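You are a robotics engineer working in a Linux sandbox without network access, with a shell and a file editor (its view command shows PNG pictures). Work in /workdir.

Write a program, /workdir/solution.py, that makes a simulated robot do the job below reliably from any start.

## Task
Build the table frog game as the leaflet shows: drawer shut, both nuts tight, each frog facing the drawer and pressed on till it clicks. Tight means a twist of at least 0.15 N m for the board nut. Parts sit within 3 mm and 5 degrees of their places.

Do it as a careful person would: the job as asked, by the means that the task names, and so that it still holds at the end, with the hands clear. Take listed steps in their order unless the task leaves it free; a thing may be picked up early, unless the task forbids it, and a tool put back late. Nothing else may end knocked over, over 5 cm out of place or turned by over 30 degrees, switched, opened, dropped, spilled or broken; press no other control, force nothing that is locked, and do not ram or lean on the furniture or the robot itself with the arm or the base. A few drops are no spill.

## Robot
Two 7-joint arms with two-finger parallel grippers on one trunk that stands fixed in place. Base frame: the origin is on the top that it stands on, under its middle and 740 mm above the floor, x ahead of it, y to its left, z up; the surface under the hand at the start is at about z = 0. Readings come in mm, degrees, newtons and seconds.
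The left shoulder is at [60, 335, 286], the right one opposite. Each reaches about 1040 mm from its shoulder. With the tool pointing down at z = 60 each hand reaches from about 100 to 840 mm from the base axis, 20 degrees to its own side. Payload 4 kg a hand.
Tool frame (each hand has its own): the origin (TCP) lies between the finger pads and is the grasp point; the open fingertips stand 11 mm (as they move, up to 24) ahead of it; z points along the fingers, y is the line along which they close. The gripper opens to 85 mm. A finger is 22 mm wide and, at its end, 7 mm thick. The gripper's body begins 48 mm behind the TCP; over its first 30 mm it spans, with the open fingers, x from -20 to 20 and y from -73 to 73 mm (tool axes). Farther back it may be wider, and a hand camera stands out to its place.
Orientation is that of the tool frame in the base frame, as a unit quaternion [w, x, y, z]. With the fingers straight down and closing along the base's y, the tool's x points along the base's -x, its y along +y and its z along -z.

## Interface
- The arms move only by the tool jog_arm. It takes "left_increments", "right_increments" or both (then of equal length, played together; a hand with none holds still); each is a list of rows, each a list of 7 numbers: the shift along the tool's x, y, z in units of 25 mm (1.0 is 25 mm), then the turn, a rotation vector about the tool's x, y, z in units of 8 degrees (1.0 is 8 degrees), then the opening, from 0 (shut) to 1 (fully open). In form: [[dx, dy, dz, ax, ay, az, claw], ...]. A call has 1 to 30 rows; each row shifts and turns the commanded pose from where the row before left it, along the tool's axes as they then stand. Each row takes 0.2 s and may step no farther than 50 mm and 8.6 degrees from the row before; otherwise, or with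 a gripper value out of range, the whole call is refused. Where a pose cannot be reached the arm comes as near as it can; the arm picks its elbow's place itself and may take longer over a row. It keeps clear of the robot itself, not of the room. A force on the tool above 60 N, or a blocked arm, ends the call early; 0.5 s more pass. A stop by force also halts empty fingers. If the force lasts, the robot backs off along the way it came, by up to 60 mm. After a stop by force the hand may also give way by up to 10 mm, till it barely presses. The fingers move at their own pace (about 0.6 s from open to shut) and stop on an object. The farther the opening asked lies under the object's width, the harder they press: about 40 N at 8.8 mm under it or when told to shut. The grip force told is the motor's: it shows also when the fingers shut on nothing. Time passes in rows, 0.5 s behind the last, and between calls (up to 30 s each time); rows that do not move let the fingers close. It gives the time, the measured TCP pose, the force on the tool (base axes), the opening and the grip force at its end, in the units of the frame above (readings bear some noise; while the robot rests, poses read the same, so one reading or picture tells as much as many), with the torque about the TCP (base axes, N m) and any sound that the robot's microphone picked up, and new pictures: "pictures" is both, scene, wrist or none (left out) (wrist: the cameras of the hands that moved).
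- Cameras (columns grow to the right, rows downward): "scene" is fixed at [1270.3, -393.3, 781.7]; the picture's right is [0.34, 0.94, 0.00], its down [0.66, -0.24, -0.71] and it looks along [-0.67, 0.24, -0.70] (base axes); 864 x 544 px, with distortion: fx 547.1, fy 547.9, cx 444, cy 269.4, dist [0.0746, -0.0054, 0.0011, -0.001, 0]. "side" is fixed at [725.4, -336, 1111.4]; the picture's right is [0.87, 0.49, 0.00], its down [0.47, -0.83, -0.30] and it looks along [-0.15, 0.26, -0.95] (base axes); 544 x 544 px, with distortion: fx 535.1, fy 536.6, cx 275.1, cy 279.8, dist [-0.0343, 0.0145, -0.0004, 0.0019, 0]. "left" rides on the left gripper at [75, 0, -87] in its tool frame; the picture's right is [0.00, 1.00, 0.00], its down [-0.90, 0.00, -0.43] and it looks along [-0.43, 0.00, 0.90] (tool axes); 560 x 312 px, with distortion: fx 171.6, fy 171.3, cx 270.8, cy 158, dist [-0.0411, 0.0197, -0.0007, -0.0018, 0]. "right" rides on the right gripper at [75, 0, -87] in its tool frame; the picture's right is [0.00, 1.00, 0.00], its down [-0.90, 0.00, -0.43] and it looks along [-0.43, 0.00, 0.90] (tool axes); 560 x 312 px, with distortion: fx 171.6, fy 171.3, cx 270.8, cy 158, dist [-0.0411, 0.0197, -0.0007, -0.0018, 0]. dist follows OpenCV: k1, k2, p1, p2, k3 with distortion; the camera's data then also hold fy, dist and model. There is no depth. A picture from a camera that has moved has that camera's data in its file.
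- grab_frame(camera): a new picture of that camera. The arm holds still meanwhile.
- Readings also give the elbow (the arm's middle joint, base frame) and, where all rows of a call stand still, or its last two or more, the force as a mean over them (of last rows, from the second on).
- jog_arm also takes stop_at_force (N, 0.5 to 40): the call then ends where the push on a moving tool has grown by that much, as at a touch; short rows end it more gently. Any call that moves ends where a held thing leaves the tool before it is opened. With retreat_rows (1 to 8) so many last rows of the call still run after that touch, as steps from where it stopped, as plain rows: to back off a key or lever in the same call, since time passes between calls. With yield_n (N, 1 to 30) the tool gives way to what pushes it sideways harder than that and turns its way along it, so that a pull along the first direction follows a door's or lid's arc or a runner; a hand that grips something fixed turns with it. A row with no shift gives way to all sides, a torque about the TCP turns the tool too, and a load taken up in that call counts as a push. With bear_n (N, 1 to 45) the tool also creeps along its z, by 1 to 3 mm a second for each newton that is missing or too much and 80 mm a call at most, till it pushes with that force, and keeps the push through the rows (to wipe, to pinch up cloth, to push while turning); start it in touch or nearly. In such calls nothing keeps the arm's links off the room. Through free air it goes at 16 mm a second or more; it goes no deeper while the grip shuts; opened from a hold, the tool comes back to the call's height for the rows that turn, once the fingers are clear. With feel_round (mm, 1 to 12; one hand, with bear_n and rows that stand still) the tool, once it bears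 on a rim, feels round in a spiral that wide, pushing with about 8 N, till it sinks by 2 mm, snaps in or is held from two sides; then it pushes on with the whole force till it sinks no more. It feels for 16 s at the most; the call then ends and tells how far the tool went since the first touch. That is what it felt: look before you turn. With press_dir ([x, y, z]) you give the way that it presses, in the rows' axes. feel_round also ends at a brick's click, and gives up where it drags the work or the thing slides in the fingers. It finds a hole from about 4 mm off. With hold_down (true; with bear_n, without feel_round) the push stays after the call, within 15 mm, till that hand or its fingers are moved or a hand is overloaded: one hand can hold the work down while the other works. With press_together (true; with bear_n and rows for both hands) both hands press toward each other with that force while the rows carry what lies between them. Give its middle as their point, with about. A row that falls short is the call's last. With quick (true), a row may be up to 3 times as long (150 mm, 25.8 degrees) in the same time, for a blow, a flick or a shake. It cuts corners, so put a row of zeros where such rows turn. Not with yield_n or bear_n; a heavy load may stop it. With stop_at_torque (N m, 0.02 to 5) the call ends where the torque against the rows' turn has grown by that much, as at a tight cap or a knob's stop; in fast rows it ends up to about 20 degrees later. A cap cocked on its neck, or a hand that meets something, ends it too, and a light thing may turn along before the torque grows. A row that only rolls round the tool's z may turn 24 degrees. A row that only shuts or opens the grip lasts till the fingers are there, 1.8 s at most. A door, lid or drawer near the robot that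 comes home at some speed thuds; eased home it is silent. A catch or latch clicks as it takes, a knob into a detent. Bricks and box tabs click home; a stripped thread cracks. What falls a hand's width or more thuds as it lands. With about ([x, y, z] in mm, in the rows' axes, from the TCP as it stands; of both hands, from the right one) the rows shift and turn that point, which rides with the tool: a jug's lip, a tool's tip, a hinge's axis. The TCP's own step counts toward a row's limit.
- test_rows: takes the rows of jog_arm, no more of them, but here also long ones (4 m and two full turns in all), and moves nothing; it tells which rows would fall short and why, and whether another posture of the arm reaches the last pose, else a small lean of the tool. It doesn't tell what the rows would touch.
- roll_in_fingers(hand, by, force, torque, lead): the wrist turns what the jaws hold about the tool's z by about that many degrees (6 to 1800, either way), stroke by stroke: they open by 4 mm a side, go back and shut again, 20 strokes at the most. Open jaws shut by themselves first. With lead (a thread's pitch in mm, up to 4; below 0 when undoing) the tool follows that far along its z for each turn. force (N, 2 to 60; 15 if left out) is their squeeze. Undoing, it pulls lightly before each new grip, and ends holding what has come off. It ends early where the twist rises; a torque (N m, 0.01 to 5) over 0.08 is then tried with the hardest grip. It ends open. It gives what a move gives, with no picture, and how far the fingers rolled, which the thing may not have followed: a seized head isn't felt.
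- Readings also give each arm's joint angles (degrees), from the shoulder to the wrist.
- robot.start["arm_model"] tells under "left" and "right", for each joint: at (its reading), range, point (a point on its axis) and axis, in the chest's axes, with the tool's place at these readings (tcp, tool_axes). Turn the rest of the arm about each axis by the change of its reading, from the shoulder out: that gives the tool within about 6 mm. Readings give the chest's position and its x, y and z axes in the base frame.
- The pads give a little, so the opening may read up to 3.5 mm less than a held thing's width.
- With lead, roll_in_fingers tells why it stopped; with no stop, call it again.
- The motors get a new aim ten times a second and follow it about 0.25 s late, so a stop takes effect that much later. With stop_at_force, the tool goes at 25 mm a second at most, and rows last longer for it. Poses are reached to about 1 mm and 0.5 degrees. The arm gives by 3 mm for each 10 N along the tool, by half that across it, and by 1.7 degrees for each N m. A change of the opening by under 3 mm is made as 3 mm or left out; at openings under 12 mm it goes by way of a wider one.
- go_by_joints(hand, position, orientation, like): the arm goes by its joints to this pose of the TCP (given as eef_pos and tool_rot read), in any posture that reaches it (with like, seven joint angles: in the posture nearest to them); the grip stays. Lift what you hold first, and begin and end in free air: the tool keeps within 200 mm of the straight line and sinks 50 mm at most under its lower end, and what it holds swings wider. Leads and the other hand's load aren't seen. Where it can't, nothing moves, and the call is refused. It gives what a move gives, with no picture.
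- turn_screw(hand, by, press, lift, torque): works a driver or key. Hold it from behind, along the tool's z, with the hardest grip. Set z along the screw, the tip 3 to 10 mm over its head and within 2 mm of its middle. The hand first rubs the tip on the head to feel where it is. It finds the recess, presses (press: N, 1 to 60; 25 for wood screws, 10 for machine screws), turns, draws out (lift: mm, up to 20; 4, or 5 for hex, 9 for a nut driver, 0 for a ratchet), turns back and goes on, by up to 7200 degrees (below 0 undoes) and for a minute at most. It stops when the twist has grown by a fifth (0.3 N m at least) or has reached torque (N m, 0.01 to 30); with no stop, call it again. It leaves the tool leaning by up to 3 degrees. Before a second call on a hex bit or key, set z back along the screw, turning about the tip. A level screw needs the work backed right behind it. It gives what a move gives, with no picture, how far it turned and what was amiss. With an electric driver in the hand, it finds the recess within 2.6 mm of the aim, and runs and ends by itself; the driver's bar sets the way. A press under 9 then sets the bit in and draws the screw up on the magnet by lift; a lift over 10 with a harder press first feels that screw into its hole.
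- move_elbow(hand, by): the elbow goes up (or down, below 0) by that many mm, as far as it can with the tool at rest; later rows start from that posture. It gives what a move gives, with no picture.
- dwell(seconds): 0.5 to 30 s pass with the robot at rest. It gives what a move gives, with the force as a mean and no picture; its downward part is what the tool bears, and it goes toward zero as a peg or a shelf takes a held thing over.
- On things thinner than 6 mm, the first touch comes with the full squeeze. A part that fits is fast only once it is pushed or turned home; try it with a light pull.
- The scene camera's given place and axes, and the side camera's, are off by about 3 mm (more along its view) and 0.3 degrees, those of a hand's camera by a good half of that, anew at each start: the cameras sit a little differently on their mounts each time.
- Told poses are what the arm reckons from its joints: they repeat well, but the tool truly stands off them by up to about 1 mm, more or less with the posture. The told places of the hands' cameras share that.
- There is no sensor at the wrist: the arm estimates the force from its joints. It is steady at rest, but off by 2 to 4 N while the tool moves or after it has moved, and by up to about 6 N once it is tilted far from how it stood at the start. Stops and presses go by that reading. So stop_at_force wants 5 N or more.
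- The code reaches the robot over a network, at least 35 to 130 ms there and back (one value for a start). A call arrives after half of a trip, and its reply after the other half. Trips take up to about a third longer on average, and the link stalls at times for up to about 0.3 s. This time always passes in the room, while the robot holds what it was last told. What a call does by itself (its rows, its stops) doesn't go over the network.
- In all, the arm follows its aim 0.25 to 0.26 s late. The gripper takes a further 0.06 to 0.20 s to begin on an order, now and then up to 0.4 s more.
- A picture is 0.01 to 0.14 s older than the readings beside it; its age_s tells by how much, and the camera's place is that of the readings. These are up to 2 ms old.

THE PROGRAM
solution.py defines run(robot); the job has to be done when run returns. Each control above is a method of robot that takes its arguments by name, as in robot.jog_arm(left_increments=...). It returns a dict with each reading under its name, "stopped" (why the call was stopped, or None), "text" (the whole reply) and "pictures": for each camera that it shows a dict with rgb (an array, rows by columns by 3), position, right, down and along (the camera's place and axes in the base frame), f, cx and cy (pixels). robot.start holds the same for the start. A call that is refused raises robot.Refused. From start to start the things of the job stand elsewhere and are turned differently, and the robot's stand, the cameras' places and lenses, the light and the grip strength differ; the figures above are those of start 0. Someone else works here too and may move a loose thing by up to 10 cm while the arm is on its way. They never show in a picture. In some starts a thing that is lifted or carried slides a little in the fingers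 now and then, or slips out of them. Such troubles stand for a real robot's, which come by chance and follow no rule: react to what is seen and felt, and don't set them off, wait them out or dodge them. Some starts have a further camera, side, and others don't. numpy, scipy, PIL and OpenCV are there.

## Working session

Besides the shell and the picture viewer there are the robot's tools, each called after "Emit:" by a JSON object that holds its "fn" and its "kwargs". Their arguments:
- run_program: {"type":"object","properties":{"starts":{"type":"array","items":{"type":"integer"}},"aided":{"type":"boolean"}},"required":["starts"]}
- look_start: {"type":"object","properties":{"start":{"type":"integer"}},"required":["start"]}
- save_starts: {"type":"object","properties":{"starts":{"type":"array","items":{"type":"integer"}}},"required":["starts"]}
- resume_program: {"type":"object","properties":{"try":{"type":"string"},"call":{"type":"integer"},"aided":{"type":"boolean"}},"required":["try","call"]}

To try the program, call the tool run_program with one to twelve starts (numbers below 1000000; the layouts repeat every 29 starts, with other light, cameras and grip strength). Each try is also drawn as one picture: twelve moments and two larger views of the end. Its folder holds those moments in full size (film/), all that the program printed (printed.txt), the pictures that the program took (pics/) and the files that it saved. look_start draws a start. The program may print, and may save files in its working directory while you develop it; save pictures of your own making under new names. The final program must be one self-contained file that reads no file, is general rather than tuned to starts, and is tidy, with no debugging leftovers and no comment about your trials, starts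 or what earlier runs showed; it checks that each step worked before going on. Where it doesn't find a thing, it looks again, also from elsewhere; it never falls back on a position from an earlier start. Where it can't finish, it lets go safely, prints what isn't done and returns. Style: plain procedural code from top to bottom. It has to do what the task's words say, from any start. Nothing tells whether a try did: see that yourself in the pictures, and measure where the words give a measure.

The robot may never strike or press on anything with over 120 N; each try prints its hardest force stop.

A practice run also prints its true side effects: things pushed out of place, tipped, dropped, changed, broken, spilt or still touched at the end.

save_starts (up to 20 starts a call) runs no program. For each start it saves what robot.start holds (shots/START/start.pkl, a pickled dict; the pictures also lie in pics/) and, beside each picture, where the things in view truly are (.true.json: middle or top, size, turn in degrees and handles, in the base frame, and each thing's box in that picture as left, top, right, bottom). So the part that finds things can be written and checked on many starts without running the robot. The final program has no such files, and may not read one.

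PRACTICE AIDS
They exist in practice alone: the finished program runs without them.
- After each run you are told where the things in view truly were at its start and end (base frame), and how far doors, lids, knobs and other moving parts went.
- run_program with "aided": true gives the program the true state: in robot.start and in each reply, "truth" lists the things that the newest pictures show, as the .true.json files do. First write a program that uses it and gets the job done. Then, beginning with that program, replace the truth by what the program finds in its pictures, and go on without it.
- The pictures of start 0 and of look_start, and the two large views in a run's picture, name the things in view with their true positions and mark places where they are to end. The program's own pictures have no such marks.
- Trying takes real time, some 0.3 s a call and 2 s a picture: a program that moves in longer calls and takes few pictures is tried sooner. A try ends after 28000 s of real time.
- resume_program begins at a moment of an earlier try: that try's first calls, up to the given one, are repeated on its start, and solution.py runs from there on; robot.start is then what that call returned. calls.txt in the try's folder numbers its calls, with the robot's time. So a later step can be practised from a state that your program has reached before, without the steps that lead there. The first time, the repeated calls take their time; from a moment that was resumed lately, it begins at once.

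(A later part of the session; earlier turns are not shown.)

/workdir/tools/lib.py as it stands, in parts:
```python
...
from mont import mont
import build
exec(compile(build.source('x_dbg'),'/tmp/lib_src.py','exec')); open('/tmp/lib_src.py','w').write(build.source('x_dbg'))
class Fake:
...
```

```bash
cd /workdir && sed -i 's/^import build$/import build as builder/; s/build\.source/builder.source/g' tools/lib.py && cat dev/a_math.py dev/b_kin.py dev/c_shapes.py
```

```text
from functools import lru_cache

import cv2
import numpy as np
from scipy import fft, ndimage
from scipy.sparse.csgraph import dijkstra
from scipy.spatial.transform import Rotation

HANDS = ("left", "right")
UP = np.array([0.0, 0.0, 1.0])
S = {}  # what the program knows: the last readings, the places of things, what the hands hold


# ---------------------------------------------------------------- poses (4 x 4, mm and degrees)

def unit(v):
    v = np.asarray(v, float)
    return v / np.maximum(np.linalg.norm(v, axis=-1, keepdims=True), 1e-9)


def shift(x=0.0, y=0.0, z=0.0):
    T = np.eye(4)
    T[:3, 3] = x, y, z
    return T


def turn(axis, degrees):
    T = np.eye(4)
    axis = np.eye(3)["xyz".index(axis)] if isinstance(axis, str) else unit(axis)
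    T[:3, :3] = Rotation.from_rotvec(axis * np.radians(degrees)).as_matrix()
    return T


def flat(x, y, yaw, z=0.0):
    return shift(x, y, z) @ turn("z", yaw)


def inv(T):
    return np.linalg.inv(T)


def apply(T, points):
    return np.asarray(points, float) @ T[:3, :3].T + T[:3, 3]


def yaw_of(T):
    return float(np.degrees(np.arctan2(T[1, 0], T[0, 0])))


def wrap(degrees):
    return (degrees + 180.0) % 360.0 - 180.0


def rotvec(T):
    return np.degrees(Rotation.from_matrix(T[:3, :3]).as_rotvec())


def gap(A, B):
    """Distance and angle between two poses."""
    return float(np.linalg.norm(A[:3, 3] - B[:3, 3])), float(np.linalg.norm(rotvec(inv(A) @ B)))


def nudge(v):
    """The pose made of a shift v[:3] and a rotation vector v[3:]."""
    T = shift(*v[:3])
    T[:3, :3] = Rotation.from_rotvec(np.radians(v[3:])).as_matrix()
    return T


def blend(A, B, share):
    T = A @ nudge([0, 0, 0, *(rotvec(inv(A) @ B) * share)])
    T[:3, 3] = A[:3, 3] + (B[:3, 3] - A[:3, 3]) * share
    return T


def raised(T, height):
    return shift(0, 0, height) @ T


def backed(T, distance):
    return T @ shift(0, 0, -distance)


DOWN = turn("y", 180)  # fingers down, closing along y, the camera toward -x


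# ---------------------------------------------------------------- the arms

def read_arm(model, chest):
    """Joint points and axes of an arm at zero angles, in the base frame."""
    points = np.array(model["point"] + [model["tcp"]], float)
    axes = unit(model["axis"] + model["tool_axes"])
    for i, angle in enumerate(model["at"]):
        R = turn(axes[i], -angle)[:3, :3]
        points[i + 1:] = (points[i + 1:] - points[i]) @ R.T + points[i]
        axes[i + 1:] = axes[i + 1:] @ R.T
    return {"points": points + chest, "axes": np.round(axes[:7]), "tool": np.round(axes[7:]).T,
            "range": np.array(model["range"], float)}


def spin(axis, radians):
    K = np.cross(np.eye(3), axis)
    return np.eye(3) + np.sin(radians)[:, None, None] * K + (1 - np.cos(radians))[:, None, None] * (K @ K)


def forward(hand, Q):
    """For each row of joint angles: the joints' points, their axes and the tool's pose."""
    arm = S["arm"][hand]
    Q = np.radians(np.atleast_2d(Q))
    R = np.tile(np.eye(3), (len(Q), 1, 1))
    points, axes = [np.tile(arm["points"][0], (len(Q), 1))], []
    for i in range(7):
        axes.append(R @ arm["axes"][i])
        R = R @ spin(arm["axes"][i], Q[:, i])
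        points.append(points[-1] + R @ (arm["points"][i + 1] - arm["points"][i]))
    T = np.tile(np.eye(4), (len(Q), 1, 1))
    T[:, :3, :3], T[:, :3, 3] = R @ arm["tool"], points[-1]
    return np.stack(points, 1), np.stack(axes, 1), T


def follow(hand, Q, T, rounds=4):
    """Moves each row of joint angles, by as little as will do, to its tool pose; tells which arrived."""
    Q = np.array(np.atleast_2d(Q), float)
    for i in range(rounds + 1):
        points, axes, now = forward(hand, Q)
        miss = np.concatenate([(T[..., :3, 3] - now[:, :3, 3]) / 300, Rotation.from_matrix(
            T[..., :3, :3] @ now[:, :3, :3].transpose(0, 2, 1)).as_rotvec()], 1)
        if i < rounds:
            J = np.concatenate([np.cross(axes, points[:, 7:] - points[:, :7]) / 300, axes], 2)
            step = J @ np.linalg.solve(J.transpose(0, 2, 1) @ J + 1e-4 * np.eye(6), miss[..., None])
            Q += np.clip(np.degrees(step[..., 0]), -25, 25)
    return Q, np.linalg.norm(miss, axis=1) < 0.003


def joint_room(hand, Q):
    """Degrees left to the nearest joint limit; a stretched elbow counts as a limit."""
    low, high = S["arm"][hand]["range"].T
    return np.minimum(Q - low - [0, 0, 0, 6, 0, 0, 0], high - Q).min(-1)


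def zyz(R, flip):
    first = np.arctan2(flip * R[:, 1, 2], flip * R[:, 0, 2])
    last = np.arctan2(flip * R[:, 2, 1], -flip * R[:, 2, 0])
    return np.degrees(np.stack([first, flip * np.arccos(np.clip(R[:, 2, 2], -1, 1)), last], 1))


def postures(hand, poses, swivels=(0, -15, 15, -30, 30, -50, 50, -70, 70)):
    """Postures that reach the tool poses, as the poses' indices and the joint angles."""
    arm = S["arm"][hand]
    poses = np.reshape(poses, (-1, 4, 4))
    shoulder = arm["points"][1]
    upper, fore, tool = np.diff(arm["points"][[1, 3, 5, 7], 2])
    reach = poses[:, :3, 3] - tool * poses[:, :3, 2] - shoulder
    far = np.linalg.norm(reach, axis=1)
    index = np.repeat(np.flatnonzero((far < upper + fore - 1) & (far > 230)), len(swivels))
    if not len(index):
        return index, np.zeros((0, 7))
    swivel = np.radians(np.resize(swivels, len(index)))[:, None]
    reach, far = reach[index], far[index, None]
    n = reach / far
    u = unit(UP - n * n[:, 2:])
    along = (far ** 2 + upper ** 2 - fore ** 2) / (2 * far)
    elbow = along * n + np.sqrt(upper ** 2 - along ** 2) * (np.cos(swivel) * u + np.sin(swivel) * np.cross(n, u))
    z1, z2 = unit(elbow), unit(reach - elbow)
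    y = unit(np.cross(z1, z2))
    bend = np.degrees(np.arccos(np.sum(z1 * z2, 1)))[:, None]
    wrist = np.stack([np.cross(y, z2), y, z2], 1) @ poses[index, :3, :3] @ arm["tool"].T
    Q = np.concatenate([np.hstack([zyz(np.stack([np.cross(y, z1), y, z1], 2), a), bend, zyz(wrist, b)])
                        for a in (1, -1) for b in (1, -1)]) * arm["axes"].sum(1)
    index = np.tile(index, 4)
    keep = joint_room(hand, Q) > 0
    if not keep.any():
        return index[keep], Q[keep]
    index = index[keep]
    Q, arrived = follow(hand, Q[keep], poses[index], 3)
    keep = arrived & (joint_room(hand, Q) > 2)
    return index[keep], Q[keep]


# ---------------------------------------------------------------- shapes

def block(x0, x1, y0, y1, z0, z1, radius=0.0):
    """A solid, as its frame, its half sizes and the radius by which it is padded all round."""
    return shift((x0 + x1) / 2, (y0 + y1) / 2, (z0 + z1) / 2), np.abs([x1 - x0, y1 - y0, z1 - z0]) / 2, radius


def rod(a, b, radius):
    way = np.subtract(b, a)
    frame = shift(*np.add(a, b) / 2) @ turn("z", np.degrees(np.arctan2(way[1], way[0])))
    frame = frame @ turn("y", np.degrees(np.arctan2(np.hypot(*way[:2]), way[2])))
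    return frame, np.array([0, 0, np.linalg.norm(way) / 2]), radius


def placed(T, blocks):
    return [(T @ frame, half, radius) for frame, half, radius in blocks]


def line(a, b, radius=0.0, pitch=4.0):
    """Outline rows (point, direction, facing, radius) along an edge or, with a radius, a rod's two sides."""
    a, b = np.array(a, float), np.array(b, float)
    count = max(2, int(np.linalg.norm(b - a) / pitch))
    points = a + (b - a) * ((np.arange(count) + 0.5) / count)[:, None]
    return np.array([[*p, *unit(b - a), 0, 0, 0, r] for p in points for r in {radius, -radius}])


def ring(x, y, z, radius, count=24, facing=None):
    """Outline rows round a level circle; facing: (outward, upward) of the side from which it shows."""
    angle = np.arange(count) * 2 * np.pi / count
    c, s, one = np.cos(angle), np.sin(angle), np.ones(count)
    out, upward = facing or (0, 0)
    return np.column_stack([x + radius * c, y + radius * s, z * one, -s, c, 0 * one,
                            out * c, out * s, upward * one, 0 * one])


def loop(x0, x1, y0, y1, z, pitch=4.0):
    corners = [(x0, y0, z), (x1, y0, z), (x1, y1, z), (x0, y1, z)]
    return np.concatenate([line(corners[i - 1], corners[i], pitch=pitch) for i in range(4)])


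def uprights(x0, x1, y0, y1, z0, z1, pitch=4.0):
    return np.concatenate([line((x, y, z0), (x, y, z1), pitch=pitch) for x in (x0, x1) for y in (y0, y1)])


def cage(x0, x1, y0, y1, z0, z1, pitch=4.0):
    return np.concatenate([loop(x0, x1, y0, y1, z0, pitch), loop(x0, x1, y0, y1, z1, pitch),
                           uprights(x0, x1, y0, y1, z0, z1, pitch)])


def moved_outline(T, rows):
    return np.column_stack([apply(T, rows[:, :3]), rows[:, 3:6] @ T[:3, :3].T, rows[:, 6:9] @ T[:3, :3].T, rows[:, 9]])


def fingertip(opening):
    """How far the fingertips stand ahead of the TCP."""
    return float(np.sqrt(57.5 ** 2 - (opening / 2 - 5.7) ** 2) - 33)


def link(a, b, half_width, radius):
    """A bar of a finger's linkage, between two (y, z) points of the tool's frame."""
    way = np.subtract(b, a)
    frame = shift(0, *np.add(a, b) / 2) @ turn("x", np.degrees(np.arctan2(way[1], way[0])))
    return frame, np.array([half_width - radius, np.linalg.norm(way) / 2, 0]), radius


def finger_blocks(opening):
    """Both fingers in the tool's frame: the pads and their linkages."""
    y, tip = opening / 2, fingertip(opening)
    swing = np.arccos((y - 5.7) / 57.5) - np.radians(49.9)
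    knuckle = 30.6 + 31.5 * np.cos(swing) + 4.1 * np.sin(swing), -83.5 + 31.5 * np.sin(swing) - 4.1 * np.cos(swing)
    finger = [block(-11, 11, y, y + 7.5, tip - 38, tip), link((y + 7.5, tip - 42), (y + 25.5, tip - 51), 14, 6),
              link((y + 25.5, tip - 51), knuckle, 14, 6), link(knuckle, (30.6, -83.5), 14, 7),
              link((13.2, -77.5), (y + 7.5, tip - 44.5), 19.5, 6)]
    return finger + placed(turn("z", 180), finger)


@lru_cache(64)
def hand_blocks(opening):
    """The hand in the tool's frame: fingers, palm, body, the boxes on both sides of it and the wrist."""
    return finger_blocks(opening) + [
        block(-20, 20, -28, 28, -100, -48), rod((0, 0, -125), (0, 0, -310), 42), block(-52, -30, -21, 21, -124, -81),
        block(30, 94, -15, 15, -120, -84), block(30, 82, -45, 45, -175, -138)]


UNKNOWN, GREY, WHITE, RED, BROWN, WOOD, BRASS, GREEN, BLUE, PAPER, PRINT = range(11)


def painted(colour, points):
    return np.column_stack([points, np.full(len(points), colour)])


def coat(colour, blocks, pitch):
    """Points (x, y, z, colour) all over the blocks' faces."""
    points = []
    for frame, half, _ in blocks:
        grid = np.stack(np.meshgrid(*(np.linspace(-1, 1, int(2 * h / pitch) + 2) for h in half)), -1).reshape(-1, 3)
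        points.append(apply(frame, grid[np.abs(grid).max(1) == 1] * half))
    return painted(colour, np.concatenate(points))


def coat_round(colour, shape, pitch, drum=False):
    """Points (x, y, z, colour) all over the image of the unit ball, or of the unit drum, under a 4 x 4 map."""
    size = np.linalg.norm(shape[:3, :3], axis=0).max()
    points = unit(coat(colour, [block(-size, size, -size, size, -size, size)], pitch * 1.3)[:, :3])
    if drum:
        points /= np.maximum(np.hypot(points[:, 0], points[:, 1]), np.abs(points[:, 2]))[:, None]
    return painted(colour, apply(shape, points))


def moved_skin(T, skin):
    return np.column_stack([apply(T, skin[:, :3]), skin[:, 3]])


def egg(x, y, z, a, b, c, tilt=0.0):
    return shift(x, y, z) @ turn("x", tilt) @ np.diag([a, b, c, 1.0])
```

```bash
cd /workdir && cat dev/c_parts.py dev/d_edges.py
```

```text
# ---------------------------------------------------------------- the parts
# Each has its origin in the middle of its foot, x along its width and its front toward -y.

SIDES = (-1, 1)


def grips(point, width, closing, leans, gape=16.0, roll=0.0, cost=0.0, final=True):
    """Grips with the pads' ends round a point, closing along the part's y turned by closing degrees."""
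    return [{"pose": shift(*point) @ turn("z", closing) @ turn("y", roll) @ turn("z", half) @ DOWN @ turn("y", lean)
             @ shift(0, 0, 9 - fingertip(width)), "width": width, "gape": min(85, width + gape), "final": final, "slant": np.eye(4),
             "cost": cost + 0.1 * abs(lean) + 0.004 * lean ** 2} for half in (0, 180) for lean in leans]


def part(outline, blocks, skin, cell, **more):
    """A part's edges, solids and coloured surface; cell is the grain with which it is searched for."""
    skin = np.concatenate(skin)
    return {"outline": np.concatenate(outline), "blocks": blocks, "skin": skin, "cell": cell, "rests": [np.eye(4)],
            "middle": (skin[:, :3].min(0) + skin[:, :3].max(0)) / 2, "symmetry": 360, "round": False, **more}


def cabinet_model():
    outline = [line((-95, -75, 62), (95, -75, 62)), line((-81, -63, 62), (81, -63, 62)), loop(-95, 95, 51, 75, 80),
               line((-81, -75, 52), (81, -75, 52)), line((-81, -63, 52), (81, -63, 52)), line((-95, -75, 12), (95, -75, 12)),
               loop(-90.6, 90.6, 58.5, 67.5, 80), loop(-95, 95, -75, 75, 0, 8), uprights(-95, 95, -75, 75, 0, 62)]
    blocks = [block(-95, 95, -75, -63, 52, 62), block(-95, 95, 51, 75, 0, 80), block(-95, 95, -75, 75, 0, 12)]
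    for s in SIDES:
        outline += [line((95 * s, -75, 62), (95 * s, 51, 62)), line((81 * s, -63, 62), (81 * s, 51, 62)),
                    line((81 * s, -75, 12), (81 * s, -75, 52)), line((81 * s, -75, 12), (81 * s, 51, 12), pitch=8),
                    line((88 * s, -42, 63), (88 * s, -42, 75), 3, 3), line((95 * s, 51, 62), (95 * s, 51, 80))]
        blocks += [block(81 * s, 95 * s, -75, 75, 0, 62), block(85.5 * s, 90.5 * s, -44.5, -39.5, 62, 76)]
    skin = [coat(GREEN, blocks, 4.5), coat(BROWN, [block(-78, 78, -72, 48, 12.1, 12.1)], 3)]
    return part(outline, blocks, skin, 8, grips=grips((0, 63, 60), 24, 0, (0, -15, 15, -30, 30)))


def drawer_model():
    outline = [cage(-88, 88, -58, -50, 0, 38), line((-80, 76, 36), (80, 76, 36)), line((-80, 76, 0), (80, 76, 0), pitch=8),
               loop(-73.4, 73.4, -35.3, 69.3, 36), line((0, -76, 19), (0, -66, 19), 8.7, 3)]
    blocks = [block(-88, 88, -58, -50, 0, 38), block(-80, 80, -50, -35.3, 0, 36), block(-80, 80, 69.3, 76, 0, 36),
              block(-80, 80, -50, 76, 0, 5), block(-8, 8, -76, -58, 11, 27)]
    leans = (0, -20, 20, -35, 35, -50, 50)
    held = []
    for s in SIDES:
        outline += [line((80 * s, -50, 36), (80 * s, 76, 36)), line((80 * s, 76, 0), (80 * s, 76, 36)),
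                    line((80 * s, -50, 0), (80 * s, 76, 0), pitch=8)]
        outline += [loop(a * s, b * s, c, d, 34, 3) for a, b in ((18.5, 22.6), (29.5, 33.5)) for c, d in ((-35.3, -29.3), (63.3, 69.3))]
        blocks += [block(73.4 * s, 80 * s, -50, 76, 0, 36)]
        held += grips((26 * s, -43.65, 26), 28.7, 0, leans, 8) + grips((26 * s, 69.65, 23), 12.7, 0, leans, cost=2, final=False)
        held += [grip for y in (0, 30) for grip in grips((76.7 * s, y, 23), 6.6, 90, leans, 20, cost=2 + y / 10, final=False)]
    return part(outline, blocks, [coat(RED, blocks[:1], 3), coat(WOOD, blocks[1:], 4)], 7, grips=held)


def board_model():
    outline = [cage(-95, 95, -62.5, 62.5, 0, 8), ring(0, -27.5, 8, 17), ring(0, -27.5, 8, 12.5)]
    outline += [line((x, 32.5, 9), (x, 32.5, 14), 3, 2) for x in (-60, 0, 60)]
    blocks = [block(-95, 95, -62.5, 62.5, 0, 8)] + [block(x - 2.5, x + 2.5, 30, 35, 8, 15) for x in (-60, 0, 60)]
    held = grips((0, -27.5, 23), 52, 90, (0, -15, 15, -30, 30, -42, 42))
    for s in SIDES:
        outline += [ring(88 * s, -29.5, 8, 3.5, 12), ring(52 * s, -23.5, 8, 15), ring(52 * s, -23.5, 8, 10.5),
                    loop(18 * s, 26 * s, -39.5, -32.3, 37), loop(18 * s, 26 * s, -22.7, -15.5, 37),
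                    uprights(18 * s, 26 * s, -39.5, -15.5, 8, 37)]
        blocks += [block(18 * s, 26 * s, -39.5, -15.5, 8, 37)]
        held += grips((22 * s, -27.5, 23), 24, 0, (0, -15, 15, -30, 30), cost=8)
    skin = [coat(WHITE, blocks[:1], 3.5), coat(BLUE, blocks[4:], 3)]
    skin += [coat_round(BROWN, egg(x, y, 8.1, r, r, 0.05), 2, True) for x, y, r in ((0, -27.5, 17), (52, -23.5, 15), (-52, -23.5, 15))]
    return part(outline, blocks, skin, 6, grips=held)


def holder_model():
    rails = [(y + s * half, y + s * (half + 6)) for y, half in ((-50, 3.5), (0, 3.5), (50, 4.7)) for s in SIDES]
    blocks = [block(-60, 60, -70, 70, 0, 10)] + [block(-60, 60, *rail, 10, 22) for rail in rails]
    return part([cage(-60, 60, -70, 70, 0, 10)] + [loop(-60, 60, *rail, 22, 6) for rail in rails], blocks, [coat(BROWN, blocks, 3.5)], 6)


def plate(half, thick, height):
    """The outline of an upright plate; its short edges, which tell most when it is held, have many points."""
    ends = [line((half * s, -1.4, z), (half * s, 1.4, z), pitch=0.25) for s in SIDES for z in (0, height)]
    return [cage(-half, half, -thick / 2, thick / 2, 0, height, 3)] + ends


def divider_model():
    """Beside the backboard the hand comes down at a slant, and rights itself partly before it shuts."""
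    slanted = [{**grip, "slant": inv(grip["pose"]) @ shift(0, 0, 26) @ turn("x", roll) @ shift(0, 0, -23) @ grip["pose"]}
               for grip in grips((0, 0, 23.5), 6, 0, (0,), 10, cost=20) + grips((0, 0, 26), 6, 0, (-15, 15), 10, cost=24) for roll in (-14, 14)]
    blocks = [block(-51.5, 51.5, -3, 3, 0, 31)]
    return part(plate(51.5, 6, 31), blocks, [coat(BRASS, blocks, 2)], 4, symmetry=180,
                grips=grips((0, 0, 23), 6, 0, (0,), 12) + grips((0, 0, 26), 6, 0, (-15, 15, -25, 25), 12, cost=4) + slanted)


def backboard_model():
    """It is held off its middle, so that the hand's camera sees down along one end."""
    blocks = [block(-90, 90, -4, 4, 0, 128)]
    held = [grip for s in SIDES for grip in grips((30 * s, 0, 105), 8, 0, (0, -15, 15, -30, 30))
            if apply(grip["pose"], (75, 0, -87))[0] * s > 96]
    return part(plate(90, 8, 128), blocks, [coat(BLUE, blocks, 3)], 7, grips=held)


def wheel_model():
    """The wheel lies on two of its four blades."""
    blades = [shift(0, 0, 12.7) @ turn("x", angle) for angle in (45, 135)]
    outline = [moved_outline(T, cage(-16, 16, -16, 16, -2, 2, 3)) for T in blades]
    outline += [line((17 * s, 0, 12.7), (28 * s, 0, 12.7), 3, 2) for s in SIDES]
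    outline += [moved_outline(shift(0, 0, 12.7) @ turn("y", 90 * s), ring(0, 0, 29, 3, 10, (-1, 0))) for s in SIDES]
    blocks = [b for T in blades for b in placed(T, [block(-16, 16, -16, 16, -2, 2)])] + [block(-29, 29, -2.5, 2.5, 10.2, 15.2)]
    return part(outline, blocks, [coat(RED, blocks[:2], 1.2)], 2, symmetry=180,
                grips=grips((0, 0, 11.5), 25.4, 0, (0,)) + grips((0, 0, 15), 58, 90, (-15, 15, -30, 30), cost=8))


def nut_model():
    outline = [ring(0, 0, 13, 12.8), ring(0, 0, 13, 3, 12), line((0, 0, 1), (0, 0, 12), 12.8, 2), ring(0, 0, 0, 12.8, 24, (1, 0))]
    upright = [grip for closing in range(0, 180, 30) for grip in grips((0, 0, 11), 25.5, closing, (0,))]
    leaning = [grip for closing in range(0, 180, 30) for grip in grips((0, 0, 14), 25.5, closing, (-20, 20, -35, 35), final=False)]
    return part(outline, [block(-9, 9, -9, 9, 4, 9, 4)], [coat_round(BRASS, egg(0, 0, 6.5, 12.8, 12.8, 6.5), 0.9, True)], 2,
                symmetry=10, grips=upright + leaning)


def frog_model(radius):
    """On its round foot: the tongue, the body and both jaws, then haunches, eyes, pupils and forelegs."""
    eggs = [egg(0, -11, 26.1, 12.2, 8.1, 6.6), egg(0, 4.1, 12.5, 18, 18.4, 16.1), egg(0, -11.8, 19, 16.2, 14.6, 4.6),
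            egg(0, -6.1, 33.7, 16.4, 15.9, 5.5, -35.3)]
    for s in SIDES:
        eggs += [egg(16.2 * s, 6, 7.1, 4.6, 11.5, 8.2), egg(9.7 * s, -3.4, 38.8, 4.5, 4.5, 4.5),
                 egg(10.9 * s, -7.4, 41.1, 2, 2, 2), egg(10.8 * s, -12, 7.8, 3.7, 3.7, 8.9)]
    scale = radius / 23
    eggs = [egg(0, 0, 6, radius, radius, 6)] + [egg(0, 0, 12, scale, scale, scale) @ e for e in eggs]
    outline = [ring(0, 0, z, radius, 32, facing) for z, facing in ((0, (1, 0)), (0, (0, -1)), (12, (1, 0)), (12, (0, 1)))]
    outline += [line((0, 0, 1), (0, 0, 11), radius, 2), ring(0, 0, 0, 3.2, 10, (0, -1))]
    side = 0.55 * radius
    blocks = [block(-side, side, -side, side, 0.45 * radius, 0.45 * radius, 0.45 * radius),
              block(-9 * scale, 9 * scale, -17 * scale, 12 * scale, 12, 12 + 35 * scale, 9 * scale)]
    skin = [coat_round(RED if i == 1 else BRASS, e, 1.3 * scale, i == 0) for i, e in enumerate(eggs)]
    lying = [shift(0, 0, radius * 0.977 + 2.6) @ turn("x", 102.3) @ turn("z", 105 * s) for s in SIDES]
    held = [grip for closing in (90, 75, 105) for grip in grips((0, 0, 11.5), 2 * radius, closing, (0,), 9, cost=abs(closing - 90) / 3)]
    held += grips((0, 0, 14), 2 * radius, 90, (-15, 15, -28, 28), 9, cost=5)
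    held = [{**grip, "cost": grip["cost"] + 15 * (grip["pose"][1, 0] > 0)} for grip in held]  # its turn shows best from the front
    for s in SIDES:
        for out, z, roll in ((2, 15.8, 45), (2, 15.8, 57), (3, 8, 80), (3, 8, 102), (3, 8, 124)):
            held += grips(apply(turn("z", -15 * s), (out * s, 0, z)), 2 * radius, -15 * s, (0,), 18, roll * s, final=False)
    return part(outline, blocks, skin, 2.7 * scale, eggs=eggs, round=True, rests=[np.eye(4)] + lying, grips=held)


def leaflet_model():
    """A card that leans back over its foot; its print is a grid of pictures."""
    sheet = shift(0, -96, 2) @ turn("x", -30)
    pictures = [(x, 0, z) for x in (-154, -51, 51, 154) for z in (129, 219)] + [(-103, 0, 49), (103, 0, 49)]
    paper = [(x, 0, z) for x in (-198, -103, 0, 103, 198) for z in (85, 129, 174, 219, 260)] + [(x, 0, 49) for x in (-180, -35, 35, 180)]
    return part([moved_outline(sheet @ turn("x", 90), loop(-210, 210, 0, 304, 0, 8))],
                placed(sheet, [block(-210, 210, 0, 2, 0, 304)]) + [block(-210, 210, -96, 97, 0, 3)],
                [painted(PRINT, apply(sheet, pictures * 2)), painted(PAPER, apply(sheet, paper))], 12)


KINDS = {"cabinet": cabinet_model(), "drawer": drawer_model(), "board": board_model(), "holder": holder_model(),
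         "divider": divider_model(), "backboard": backboard_model(), "wheel": wheel_model(), "nut": nut_model(),
         "big frog": frog_model(23), "small frog": frog_model(16), "leaflet": leaflet_model()}


# ---------------------------------------------------------------- pictures and outlines

def project(view, points):
    """Pixels and depths of points given in the base frame."""
    p = (points - view["pose"][:3, 3]) @ view["pose"][:3, :3]
    depth = p[..., 2]
    x, y = p[..., 0] / np.maximum(depth, 1), p[..., 1] / np.maximum(depth, 1)
    k1, k2, p1, p2, k3 = view["dist"]
    r2 = np.minimum(x * x + y * y, 6.0)
    k = 1 + r2 * (k1 + r2 * (k2 + r2 * k3))
    u = x * k + 2 * p1 * x * y + p2 * (r2 + 2 * x * x)
    v = y * k + p1 * (r2 + 2 * y * y) + 2 * p2 * x * y
    K = view["K"]
    return np.stack([K[0, 0] * u + K[0, 2], K[1, 1] * v + K[1, 2]], -1), depth


def in_picture(view, pixels, depth, border=2):
    rows, columns = view["rgb"].shape[:2]
    return ((depth > 20) & (pixels[..., 0] > border) & (pixels[..., 0] < columns - 1 - border)
            & (pixels[..., 1] > border) & (pixels[..., 1] < rows - 1 - border))


def on_level(view, pixels, z):
    """Where the rays through these pixels meet the level z."""
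    pixels = np.reshape(pixels, (-1, 1, 2)).astype(float)
    xy = cv2.undistortPointsIter(pixels, view["K"], view["dist"], None, None, (3, 20, 1e-4))[:, 0]
    rays = np.column_stack([xy, np.ones(len(xy))]) @ view["pose"][:3, :3].T
    eye = view["pose"][:3, 3]
    return eye + rays * ((z - eye[2]) / np.minimum(rays[:, 2], -1e-3))[:, None]


def sample(image, pixels):
    grid = np.reshape(pixels, (pixels.shape[0], -1, 2)).astype(np.float32)
    values = cv2.remap(image, grid, None, cv2.INTER_LINEAR, borderMode=cv2.BORDER_REPLICATE)
    return values.reshape(pixels.shape[:-1] + image.shape[2:])


def hidden(eye, points, blocks, grow=-0.3):
    """Which of the points lie behind one of the blocks, seen from the eye."""
    covered = np.zeros(len(points), bool)
    if not len(blocks) or not len(points):
        return covered
    frames, half, radius = map(np.array, zip(*blocks))
    half = half + radius[:, None] + grow
    centres, rays = frames[:, :3, 3] - eye, points - eye
    along = np.clip(rays @ centres.T / np.sum(rays ** 2, 1)[:, None], 0, 1)
    apart = np.sum(centres ** 2, 1) - 2 * along * (rays @ centres.T) + along ** 2 * np.sum(rays ** 2, 1)[:, None]
    p, b = np.nonzero(apart < np.sum(half ** 2, 1))
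    start = np.einsum("bi,bij->bj", -centres, frames[:, :3, :3])[b]
    way = np.einsum("pi,pij->pj", rays[p], frames[b, :3, :3]) + 1e-7
    first, second = (-half[b] - start) / way, (half[b] - start) / way
    enter, leave = np.minimum(first, second).max(1), np.maximum(first, second).min(1)
    covered[p[(enter < leave) & (enter < 1) & (leave > 0)]] = True
    return covered


def rim(egg, eye):
    """Outline rows round an ellipsoid (the unit ball's image under a 4 x 4 map) as the eye sees it."""
    eye = apply(inv(egg), eye)
    u = unit(np.cross(eye, [0.3, 0.5, 0.81]))
    circle = ring(0, 0, 0, 1, int(8 + np.linalg.norm(egg[:3, :3])))[:, :6].reshape(-1, 2, 3)[..., :2] @ [u, np.cross(unit(eye), u)]
    points = apply(egg, eye / (eye @ eye) + circle[:, 0] * np.sqrt(max(0, 1 - 1 / (eye @ eye))))
    return np.column_stack([points, unit(circle[:, 1] @ egg[:3, :3].T), np.zeros((len(points), 4))])


def behind_eggs(eye, points, eggs):
    covered = np.zeros(len(points), bool)
    for back in map(inv, eggs):
        start, way = apply(back, eye), (points - eye) @ back[:3, :3].T
        nearest = np.minimum(-(way @ start) / np.sum(way ** 2, 1), 1)
        covered |= np.linalg.norm(start + nearest[:, None] * way, axis=1) < 0.98
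    return covered


def visible_outline(view, part, T, screens=()):
    """The outline's points that the view shows, with their directions, in the part's own frame."""
    eye = apply(inv(T), view["pose"][:3, 3])
    rows = np.concatenate([part["outline"]] + [rim(egg, eye) for egg in part.get("eggs", [])[1:]])
    points, along, facing, radius = np.split(rows, [3, 6, 9], 1)
    points = points + radius * unit(np.cross(along, points - eye))
    seen = (np.sum(facing * (eye - points), 1) >= 0) & in_picture(view, *project(view, apply(T, points)), 4)
    seen[seen] = ~(behind_eggs(eye, points[seen], part["eggs"]) if "eggs" in part else hidden(eye, points[seen], part["blocks"]))
    seen[seen] = ~hidden(view["pose"][:3, 3], apply(T, points[seen]), view["screens"] + list(screens), 1.5)
    return points[seen], along[seen]


def find_edges(view, points, along, reach):
    """For outline points: the picture's normal, the nearby edge's pixel and that edge's contrast."""
    pixels = project(view, points)[0]
    tangent = unit(project(view, points + along)[0] - pixels)
    normal = tangent[:, ::-1] * [1, -1]
    steps = np.arange(-reach - 1, reach + 1.01, 0.5)
    grid = (pixels[:, None, None] + steps[:, None, None] * normal[:, None, None]
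            + np.array([-1.2, 0, 1.2])[:, None] * tangent[:, None, None])
    profile = sample(view["soft"], grid).mean(2)
    slope = np.linalg.norm(profile[:, 2:] - profile[:, :-2], axis=2)
    before, middle, after = slope[:, :-2], slope[:, 1:-1], slope[:, 2:]
    contrast = middle / (profile[:, 2:-2].max(2) + 40)
    peaks = (middle >= before) & (middle > after)
    score = peaks * np.sqrt(np.minimum(contrast, 0.3)) * np.exp(-(steps[2:-2] / reach) ** 2 * 0.7)
    pick = np.arange(len(points)), score.argmax(1)
    bow = np.maximum(2 * middle - before - after, 1e-6)
    offset = steps[2:-2][pick[1]] + 0.25 * np.clip((after - before) / bow, -1, 1)[pick]
    return normal, pixels + offset[:, None] * normal, (contrast * peaks)[pick]


def fit_outline(shots, spreads, reaches=(8, 5, 3, 2, 1.5)):
    """Fits numbers, each expected to be 0 give or take its spread, so that outlines lie on edges.

    A shot is (view, part, place, screens); place(numbers) is the part's pose. Returns the numbers and the
    share of the visible outline that lies on an edge."""
    spreads = np.array(spreads, float)
    x = np.zeros(len(spreads))
    share = 0.0
    for i, reach in enumerate(np.repeat(reaches, 2)):
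        if i % 2 == 0:
            outlines = [visible_outline(view, part, place(x), screens) for view, part, place, screens in shots]
        rows, misses, weights = [], [], []
        for (view, _, place, _), (points, along) in zip(shots, outlines):
            if len(points) < 4:
                continue
            T = place(x)
            normal, target, contrast = find_edges(view, apply(T, points), along @ T[:3, :3].T, reach)
            pixels = project(view, apply(T, points))[0]
            moved = [project(view, apply(place(x + 0.05 * e), points))[0] for e in np.eye(len(x))]
            rows.append(np.sum((np.array(moved) - pixels) * normal, 2).T / 0.05)
            misses.append(np.sum((target - pixels) * normal, 1))
            weights.append(np.clip((contrast - 0.03) / 0.07, 0, 1))
        if sum(map(len, misses)) < 12:
            return x, 0.0
        J, miss, weight = np.concatenate(rows), np.concatenate(misses), np.concatenate(weights)
        step = np.zeros(len(x))
        for width in (0.6 * reach, 0.4 * reach, 0.3 * reach, 0.3 * reach):
            w = weight / (1 + ((miss - J @ step) / width) ** 2) ** 2 / max(width, 0.5) ** 2 * 0.2
            step = np.linalg.solve(J.T @ (J * w[:, None]) + np.diag(spreads ** -2), J.T @ (w * miss) - x / spreads ** 2)
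        x = x + step
        share = float(np.mean((np.abs(miss - J @ step) < 0.8) & (weight > 0.3)))
    return x, share
```

```bash
cd /workdir && cat dev/e_space.py dev/f_move.py dev/g_see.py
```

```text
# ---------------------------------------------------------------- where things are, and the room between them

POST = [block(0, 0, 0, 0, -50, 25, 52), block(-102, 90, -27, 27, 66, 118), rod((8, 0, 100), (-160, 0, 736), 20)]
TABLE = block(-2000, 2000, -2000, 2000, -100, 0)
UNSEEN = block(150, 2000, -2000, 2000, -100, 275)  # anything may stand in here until the table has been looked over


def tool(hand):
    w, x, y, z = S["now"][hand + "_tool_rot"]
    T = shift(*(S["bias"][hand] + S["now"][hand + "_eef_pos"]))
    T[:3, :3] = Rotation.from_quat([x, y, z, w]).as_matrix()
    return T


def joints(hand):
    return np.array(S["now"][hand + "_joint angles"], float)


def opening_of(hand):
    return float(np.clip(S["now"][hand + "_gripper_width"], 0, 85))


def other(hand):
    return HANDS[hand == "left"]


def kind_of(name):
    return KINDS[S["things"][name]["kind"]]


def pose_of(name):
    """A thing's or a hand's pose in the base frame. A thing's own pose is kept relative to what bears it."""
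    if name is None:
        return np.eye(4)
    if name in HANDS:
        return tool(name)
    return pose_of(S["things"][name]["on"]) @ S["things"][name]["pose"]


def put(name, T, on=None):
    S["things"][name].update(on=on, pose=inv(pose_of(on)) @ T)


def rides(name, bearer):
    return name == bearer or (name in S["things"] and rides(S["things"][name]["on"], bearer))


def held_by(hand):
    return next((name for name, thing in S["things"].items() if thing["on"] == hand), None)


def blocks_on(bearer):
    """The solids of a thing and of all that it bears, or of what a hand holds, in the bearer's frame."""
    back = inv(pose_of(bearer))
    return [b for name in S["things"] if rides(name, bearer) for b in placed(back @ pose_of(name), kind_of(name)["blocks"])]


def thing_blocks(*without):
    return [b for name in S["things"] if not any(rides(name, w) for w in without)
            for b in placed(pose_of(name), kind_of(name)["blocks"])]


def column(hand):
    x, y, z = S["arm"][hand]["points"][1]
    return rod((x, y, 0), (x, y, z), 56)


def arm_blocks(hand, q):
    points, _, T = forward(hand, q)
    return [rod(points[0, 1], points[0, 3], 58), rod(points[0, 3], points[0, 5], 52)] + placed(T[0], hand_blocks(85))


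def robot_blocks(hand):
    """What of the robot is in a hand's way: the post and the other arm."""
    return POST + [column(other(hand))] + arm_blocks(other(hand), joints(other(hand)))


def clearance(poses, moving, still, horizon=40.0):
    """For each pose of the moving solids, how far they keep from the still ones at least (up to the horizon)."""
    poses = np.reshape(poses, (-1, 4, 4))
    room = np.full(len(poses), horizon)
    if not len(moving) or not len(still):
        return room
    (frames, half, radius), (still_frames, still_half, still_radius) = ([*map(np.array, zip(*b))] for b in (moving, still))
    frames = poses[:, None] @ frames
    offset = (frames[:, :, :3, 3] @ still_frames[:, :3, :3].transpose(1, 0, 2).reshape(3, -1)).reshape(len(poses), len(half), -1, 3)
    offset -= (still_frames[:, None, :3, 3] @ still_frames[:, :3, :3])[:, 0]
    outside = np.maximum(np.abs(offset) - still_half, 0)
    span = (np.linalg.norm(half, axis=1) + radius)[:, None] + still_radius + horizon
    i, a, b = np.nonzero(np.einsum("...i,...i", outside, outside) < span ** 2)
    # The gap of two boxes is at least their gap along any axis: try their faces, their edges and the nearest way.
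    R = still_frames[b, :3, :3].transpose(0, 2, 1) @ frames[i, a, :3, :3]
    centre, half, still_half = offset[i, a, b], half[a], still_half[b]
    point = centre
    for _ in range(3):
        local = np.einsum("pi,pij->pj", np.clip(point, -still_half, still_half) - centre, R)
        point = centre + np.einsum("pij,pj->pi", R, np.clip(local, -half, half))
    edges = R.transpose(0, 2, 1)
    axes = unit(np.concatenate([np.broadcast_to(np.eye(3), R.shape), edges, *(np.cross(e, edges) for e in np.eye(3)),
                                (point - np.clip(point, -still_half, still_half))[:, None]], 1))
    gaps = np.abs(axes @ centre[..., None]) - np.abs(axes) @ still_half[..., None] - np.abs(axes @ R) @ half[..., None]
    gaps = np.where(np.abs(axes).sum(2) > 0.9, gaps[..., 0], -1e3)
    np.minimum.at(room, i, gaps.max(1) - radius[a] - still_radius[b])
    return room


def arm_clearance(hand, Q, still):
    """How far the upper arm and the forearm keep from the solids, and the hand from its own upper arm."""
    points, axes, T = forward(hand, Q)
    room = np.full(len(T), np.inf)
    for joint, radius, solids in ((1, 62, still), (3, 58, still + [column(hand)])):
        frames = np.tile(np.eye(4), (len(T), 1, 1))
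        z = unit(points[:, joint + 2] - points[:, joint])
        x = unit(np.cross(axes[:, joint], z))
        frames[:, :3] = np.stack([x, np.cross(z, x), z, points[:, joint]], 2)
        length = np.linalg.norm(points[0, joint + 2] - points[0, joint])
        room = np.minimum(room, clearance(frames, [rod((0, 0, 0), (0, 0, length), radius)], solids))
        if joint == 1:
            own = clearance(inv(frames) @ T, hand_blocks(85)[10:], [rod((0, 0, 0), (0, 0, length), radius)])
            room = np.minimum(room, own)
    return room


def posture_cost(hand, Q):
    """Low for an elbow that stands high, a wrist that isn't turned over and joints far from their limits."""
    elbow = forward(hand, Q)[0][:, 3]
    return (np.maximum(0, 25 - joint_room(hand, Q)) + 0.06 * (700 - elbow[:, 2]) + 0.06 * np.abs(Q[:, [2, 4]]).sum(1)
            + 0.05 * np.maximum(0, np.abs(elbow[:, 1]) - 450) + 0.02 * np.abs(Q - joints(hand)).max(1))


def postures_for(hand, paths, still):
    """For each path (a few tool poses), the best posture at its last pose from which the arm can follow it all.

    Returns the postures and their costs, which are infinite where there is none."""
    paths = np.array(paths)
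    best, cost = np.zeros((len(paths), 7)), np.full(len(paths), np.inf)
    index, Q = postures(hand, paths[:, 0])
    worst = np.zeros(len(index))
    for step in range(paths.shape[1]):
        if len(index):
            Q, arrived = follow(hand, Q, paths[index, step], 5 if step else 0)
            room = arm_clearance(hand, Q, still)
            worst = np.maximum(worst, posture_cost(hand, Q) + 0.5 * np.maximum(0, 25 - room))
            keep = arrived & (joint_room(hand, Q) > 3) & (room > 2)
            index, Q, worst = index[keep], Q[keep], worst[keep]
    for i in np.argsort(-worst):
        best[index[i]], cost[index[i]] = Q[i], worst[i]
    return best, cost


def route(hand, goal):
    """Postures that lead the arm, and what it holds, clear of everything to the goal posture; or None."""
    start = joints(hand)
    still = thing_blocks(hand) + robot_blocks(hand) + [S["ground"]]
    moving = hand_blocks(opening_of(hand)) + blocks_on(hand)
    ends = forward(hand, [start, goal])[2]
    lowest = ends[:, 2, 2].max() + (0.25 if held_by(hand) else 0.6)

    def room(Q):
        T = forward(hand, Q)[2]
        free = np.minimum(clearance(T, moving, still + [column(hand)]), arm_clearance(hand, Q, still) + 10)
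        return np.where(T[:, 2, 2] < lowest, free, -100)

    margins = np.minimum(room(np.array([start, goal])) - 3, 25)

    def passable(a, b):
        Q = np.linspace(a, b, int(np.abs(b - a).max() / 1.5) + 2)
        away = np.linalg.norm(forward(hand, Q)[2][:, None, :3, 3] - ends[:, :3, 3], axis=2)
        return np.all(room(Q) > np.minimum((margins + 0.15 * away).min(1), 25))

    nodes = [start, goal]
    random = np.random.default_rng(len(S["things"]))
    for attempt in range(4):
        for q, T in zip((start, goal), ends):
            lifts = [raised(T, h) @ shift(0, 0, -back) for h, back in ((80, 0), (180, 0), (40, 80), (300, 0))]
            Q, _ = follow(hand, np.tile(q, (4, 1)), np.array(lifts), 6)
            nodes += list(Q + random.normal(0, 10 * attempt, Q.shape))
        mixed = np.array(nodes)[random.integers(len(nodes), size=(2, 40))]
        nodes += list(mixed.mean(0) + random.normal(0, 8 + 8 * attempt, (40, 7)))
        Q = np.array(nodes[2:])
        nodes = nodes[:2] + list(Q[(joint_room(hand, Q) > 4) & (room(Q) > 8)])
        places = forward(hand, nodes)[2][:, :3, 3] * [1, 1, 2]
        lengths = np.abs(np.array(nodes)[:, None] - nodes).max(2) + 0.15 * np.linalg.norm(places[:, None] - places, axis=2) + 25
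        checked = set()
        for _ in range(60):
            before = dijkstra(lengths, indices=1, return_predecessors=True)[1]
            path = [0]
            while before[path[-1]] >= 0:
                path.append(before[path[-1]])
            if path[-1] != 1:
                break
            for a, b in set(zip(path, path[1:])) - checked:
                if not passable(nodes[a], nodes[b]):
                    lengths[a, b] = lengths[b, a] = 0
                    break
                checked.add((a, b))
            else:
                return [nodes[i] for i in path[1:]]
    return None


# ---------------------------------------------------------------- moving

class Trouble(Exception):
    """A step didn't go as it should; it is tried anew."""


def call(control, **arguments):
    """Makes a call that moves the robot, keeps its readings and tells why it stopped, if it did."""
    try:
        S["now"] = getattr(S["robot"], control)(**arguments)
    except S["robot"].Refused as refusal:
        return f"refused: {refusal}"
    S["clicks"] += any(word in str(S["now"].get("heard")) for word in ("snap", "click"))
    for hand in HANDS:
        name = held_by(hand)
        if name and opening_of(hand) < 0.3 * S["things"][name]["grip"]["width"]:
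            put(name, pose_of(name))
            S["lost"].add(name)
            raise Trouble(f"the {name} slipped out of the fingers")
    return S["now"]["stopped"]


def play(hand, poses, **limits):
    """Leads the tool through the poses, a row for each."""
    steps = [inv(a) @ b for a, b in zip([tool(hand), *poses], poses)]
    rows = [[*step[:3, 3] / 25, *rotvec(step) / 8, S["claw"][hand] / 85] for step in steps]
    return call("jog_arm", **{hand + "_increments": np.array(rows).tolist()}, **limits)


def glide(hand, *targets, pace=20.0, **limits):
    """Leads the tool along straight lines through the targets, by at most pace (mm) a row."""
    poses = [tool(hand)]
    for target in targets:
        start = poses[-1]
        far, angle = gap(start, target)
        count = int(max(far / pace, angle / 5)) + 1
        poses += [blend(start, target, (i + 1) / count) for i in range(count)]
    for first in range(1, len(poses), 30):
        stopped = play(hand, poses[first:first + 30], **limits)
        if stopped:
            return stopped
    return None


def set_claw(hand, opening):
    S["claw"][hand] = float(np.clip(opening, 0, 85))
    play(hand, [tool(hand)])


def bear(hand, way, force, rows=2, **limits):
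    """Lets the tool creep along a way (base frame) until it pushes with this force."""
    return play(hand, [tool(hand)] * rows, bear_n=force, press_dir=(way @ tool(hand)[:3, :3]).tolist(), **limits)


def swing(hand, start, goal, depth=0):
    """Goes by the joints, in pieces whose tool path stays near a straight line."""
    T = forward(hand, np.linspace(start, goal, 13))[2]
    straight = np.linspace(T[0, :3, 3], T[-1, :3, 3], 13)
    bowed = np.linalg.norm(T[:, :3, 3] - straight, axis=1).max() > 140 or T[:, 2, 3].min() < T[[0, -1], 2, 3].min() - 30
    if bowed and depth < 3:
        swing(hand, start, (start + goal) / 2, depth + 1)
        swing(hand, (start + goal) / 2, goal, depth + 1)
        return
    x, y, z, w = Rotation.from_matrix(T[-1, :3, :3]).as_quat()
    stopped = call("go_by_joints", hand=hand, position=T[-1, :3, 3].tolist(), orientation=[w, x, y, z], like=goal.tolist())
    if stopped and stopped.startswith("refused"):
        stopped = glide(hand, *T[1:], pace=30)
    if stopped:
        raise Trouble(stopped)


def travel(hand, goal):
    """Brings the arm into the goal posture, clear of everything."""
    if np.abs(goal - joints(hand)).max() < 1:
        return
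    way = route(hand, goal)
    if way is None:
        raise Trouble(f"no free way for the {hand} arm")
    for posture in way:
        swing(hand, joints(hand), posture)


def reach(hand, poses):
    """The best posture for each of these tool poses and its cost, which is infinite where the hand has no room."""
    still = thing_blocks(*HANDS) + POST + [column(other(hand)), S["ground"]]
    room = clearance(poses, hand_blocks(opening_of(hand)) + blocks_on(hand), still + [column(hand)])
    Q, cost = postures_for(hand, np.array(poses)[:, None], still)
    return Q, cost + np.where(room > 20, 0, np.inf)


def go_to(hand, poses):
    """Goes to the first of the tool poses that has room and can be reached; tells whether there was one."""
    Q, cost = reach(hand, poses)
    cost = cost + 3 * np.arange(len(poses))
    if np.isfinite(cost.min()):
        travel(hand, Q[cost.argmin()])
    return np.isfinite(cost.min())


def park(hand):
    """Takes an arm out of the other's way."""
    side = 1 if hand == "left" else -1
    spot = flat(300, 450 * side, 180 + 30 * side, 430) @ DOWN
    if gap(tool(hand), spot)[0] > 60:
        go_to(hand, [spot, raised(spot, 50), shift(50, 0, 0) @ spot])


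# ---------------------------------------------------------------- looking

MOUNT = np.array([[0, -0.9023, -0.4311, 75], [1, 0, 0, 0], [0, -0.4311, 0.9023, -87], [0, 0, 0, 1]])


def make_view(camera, picture):
    """A picture with its camera's pose and lens, and the parts of the robot that hide things in it."""
    pose = shift(*picture["position"])
    pose[:3, :3] = Rotation.from_matrix(np.column_stack([picture["right"], picture["down"], picture["along"]])).as_matrix()
    view = {"camera": camera, "rgb": picture["rgb"], "soft": cv2.GaussianBlur(np.float32(picture["rgb"]), (0, 0), 0.6),
            "K": np.array([[picture["f"], 0, picture["cx"]], [0, picture.get("fy", picture["f"]), picture["cy"]], [0, 0, 1]]),
            "dist": np.array(picture.get("dist", np.zeros(5)), float), "pose": pose,
            "screens": POST + [column(hand) for hand in HANDS]}
    if camera in HANDS:
        view["tool"] = pose @ inv(MOUNT)
        view["pose"] = pose @ S["mount"][camera]
        view["screens"] += placed(view["tool"], hand_blocks(opening_of(camera))[:11])
        S["bias"][camera] = view["tool"][:3, 3] - S["now"][camera + "_eef_pos"]
    view["screens"] += [b for hand in HANDS if hand != camera for b in arm_blocks(hand, joints(hand))]
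    return view


def look(camera):
    return make_view(camera, S["robot"].grab_frame(camera=camera)["pictures"][camera])


def aimed(point, distance, yaw, lean=0.0):
    """The tool pose, turned by yaw and leaning toward its camera, from which that looks at a point so far off."""
    R = turn("z", yaw) @ DOWN @ turn("y", lean)
    return shift(*point) @ R @ shift(*-distance * MOUNT[:3, 2] - MOUNT[:3, 3])


def begin(robot):
    S.update(robot=robot, now=robot.start, things={}, failures={}, lost=set(), fast=set(), clicks=0, ground=TABLE, bias={hand: np.zeros(3) for hand in HANDS},
             mount={hand: np.eye(4) for hand in HANDS}, claw={hand: 85.0 for hand in HANDS},
             arm={hand: read_arm(robot.start["arm_model"][hand], np.array(robot.start["chest position"])) for hand in HANDS})


def overview(aside=0):
    """Pictures of the whole table from both hands, turned by aside degrees, and from the fixed cameras."""
    views = []
    for hand, side in zip(HANDS, (1, -1)):
        park(other(hand))
        for x, y, distance, yaw, lean in ((780, 60, 500, -15, 40), (450, 130, 450, 0, 25), (90, 170, 450, 20, 0)):
            if go_to(hand, [aimed((x, y * side, 0), distance + more, 180 + (yaw + aside) * side, lean) for more in (0, 40, 80)]):
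                views.append(look(hand))
    park("right")
    return views + [look(camera) for camera in S["robot"].start["pictures"] if camera not in HANDS]


def views_round(point, count, distance, hand=None):
    """Pictures of a point from several sides, taken by this hand or else by a free one that can get there."""
    poses = np.array([aimed(point, distance + more, yaw, lean) for more in (0, 70) for yaw in range(0, 360, 30) for lean in (10, -10)])
    screens = POST + [b for b in thing_blocks(*HANDS) if b[0][2, 3] > 60]
    blind = np.array([hidden(eye, point + np.array([[0, 0, 10.0]]), screens, 20)[0] for eye in (poses @ MOUNT)[:, :3, 3]])
    hand = hand or min(HANDS, key=lambda h: np.sort(reach(h, poses)[1] + 60 * blind)[:8].clip(0, 200).sum() + 2000 * bool(held_by(h)))
    park(other(hand))
    if not held_by(hand) and S["claw"][hand] < 85 and clearance(tool(hand), hand_blocks(85), thing_blocks())[0] > 3:
        set_claw(hand, 85)
    Q, cost = reach(hand, poses)
    cost = cost + 60 * blind + np.repeat([0, 20], len(poses) // 2)
    views = []
    while len(views) < count and np.isfinite(cost.min()):
        i = np.argmin(cost + 0.1 * np.abs(Q - joints(hand)).max(1))
        if route(hand, Q[i]) is not None:
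            travel(hand, Q[i])
            views.append(look(hand))
            cost += 120 * np.exp(-np.array([gap(poses[i], T)[1] / 70 for T in poses]) ** 2)
        cost[i] = np.inf
    return views
```

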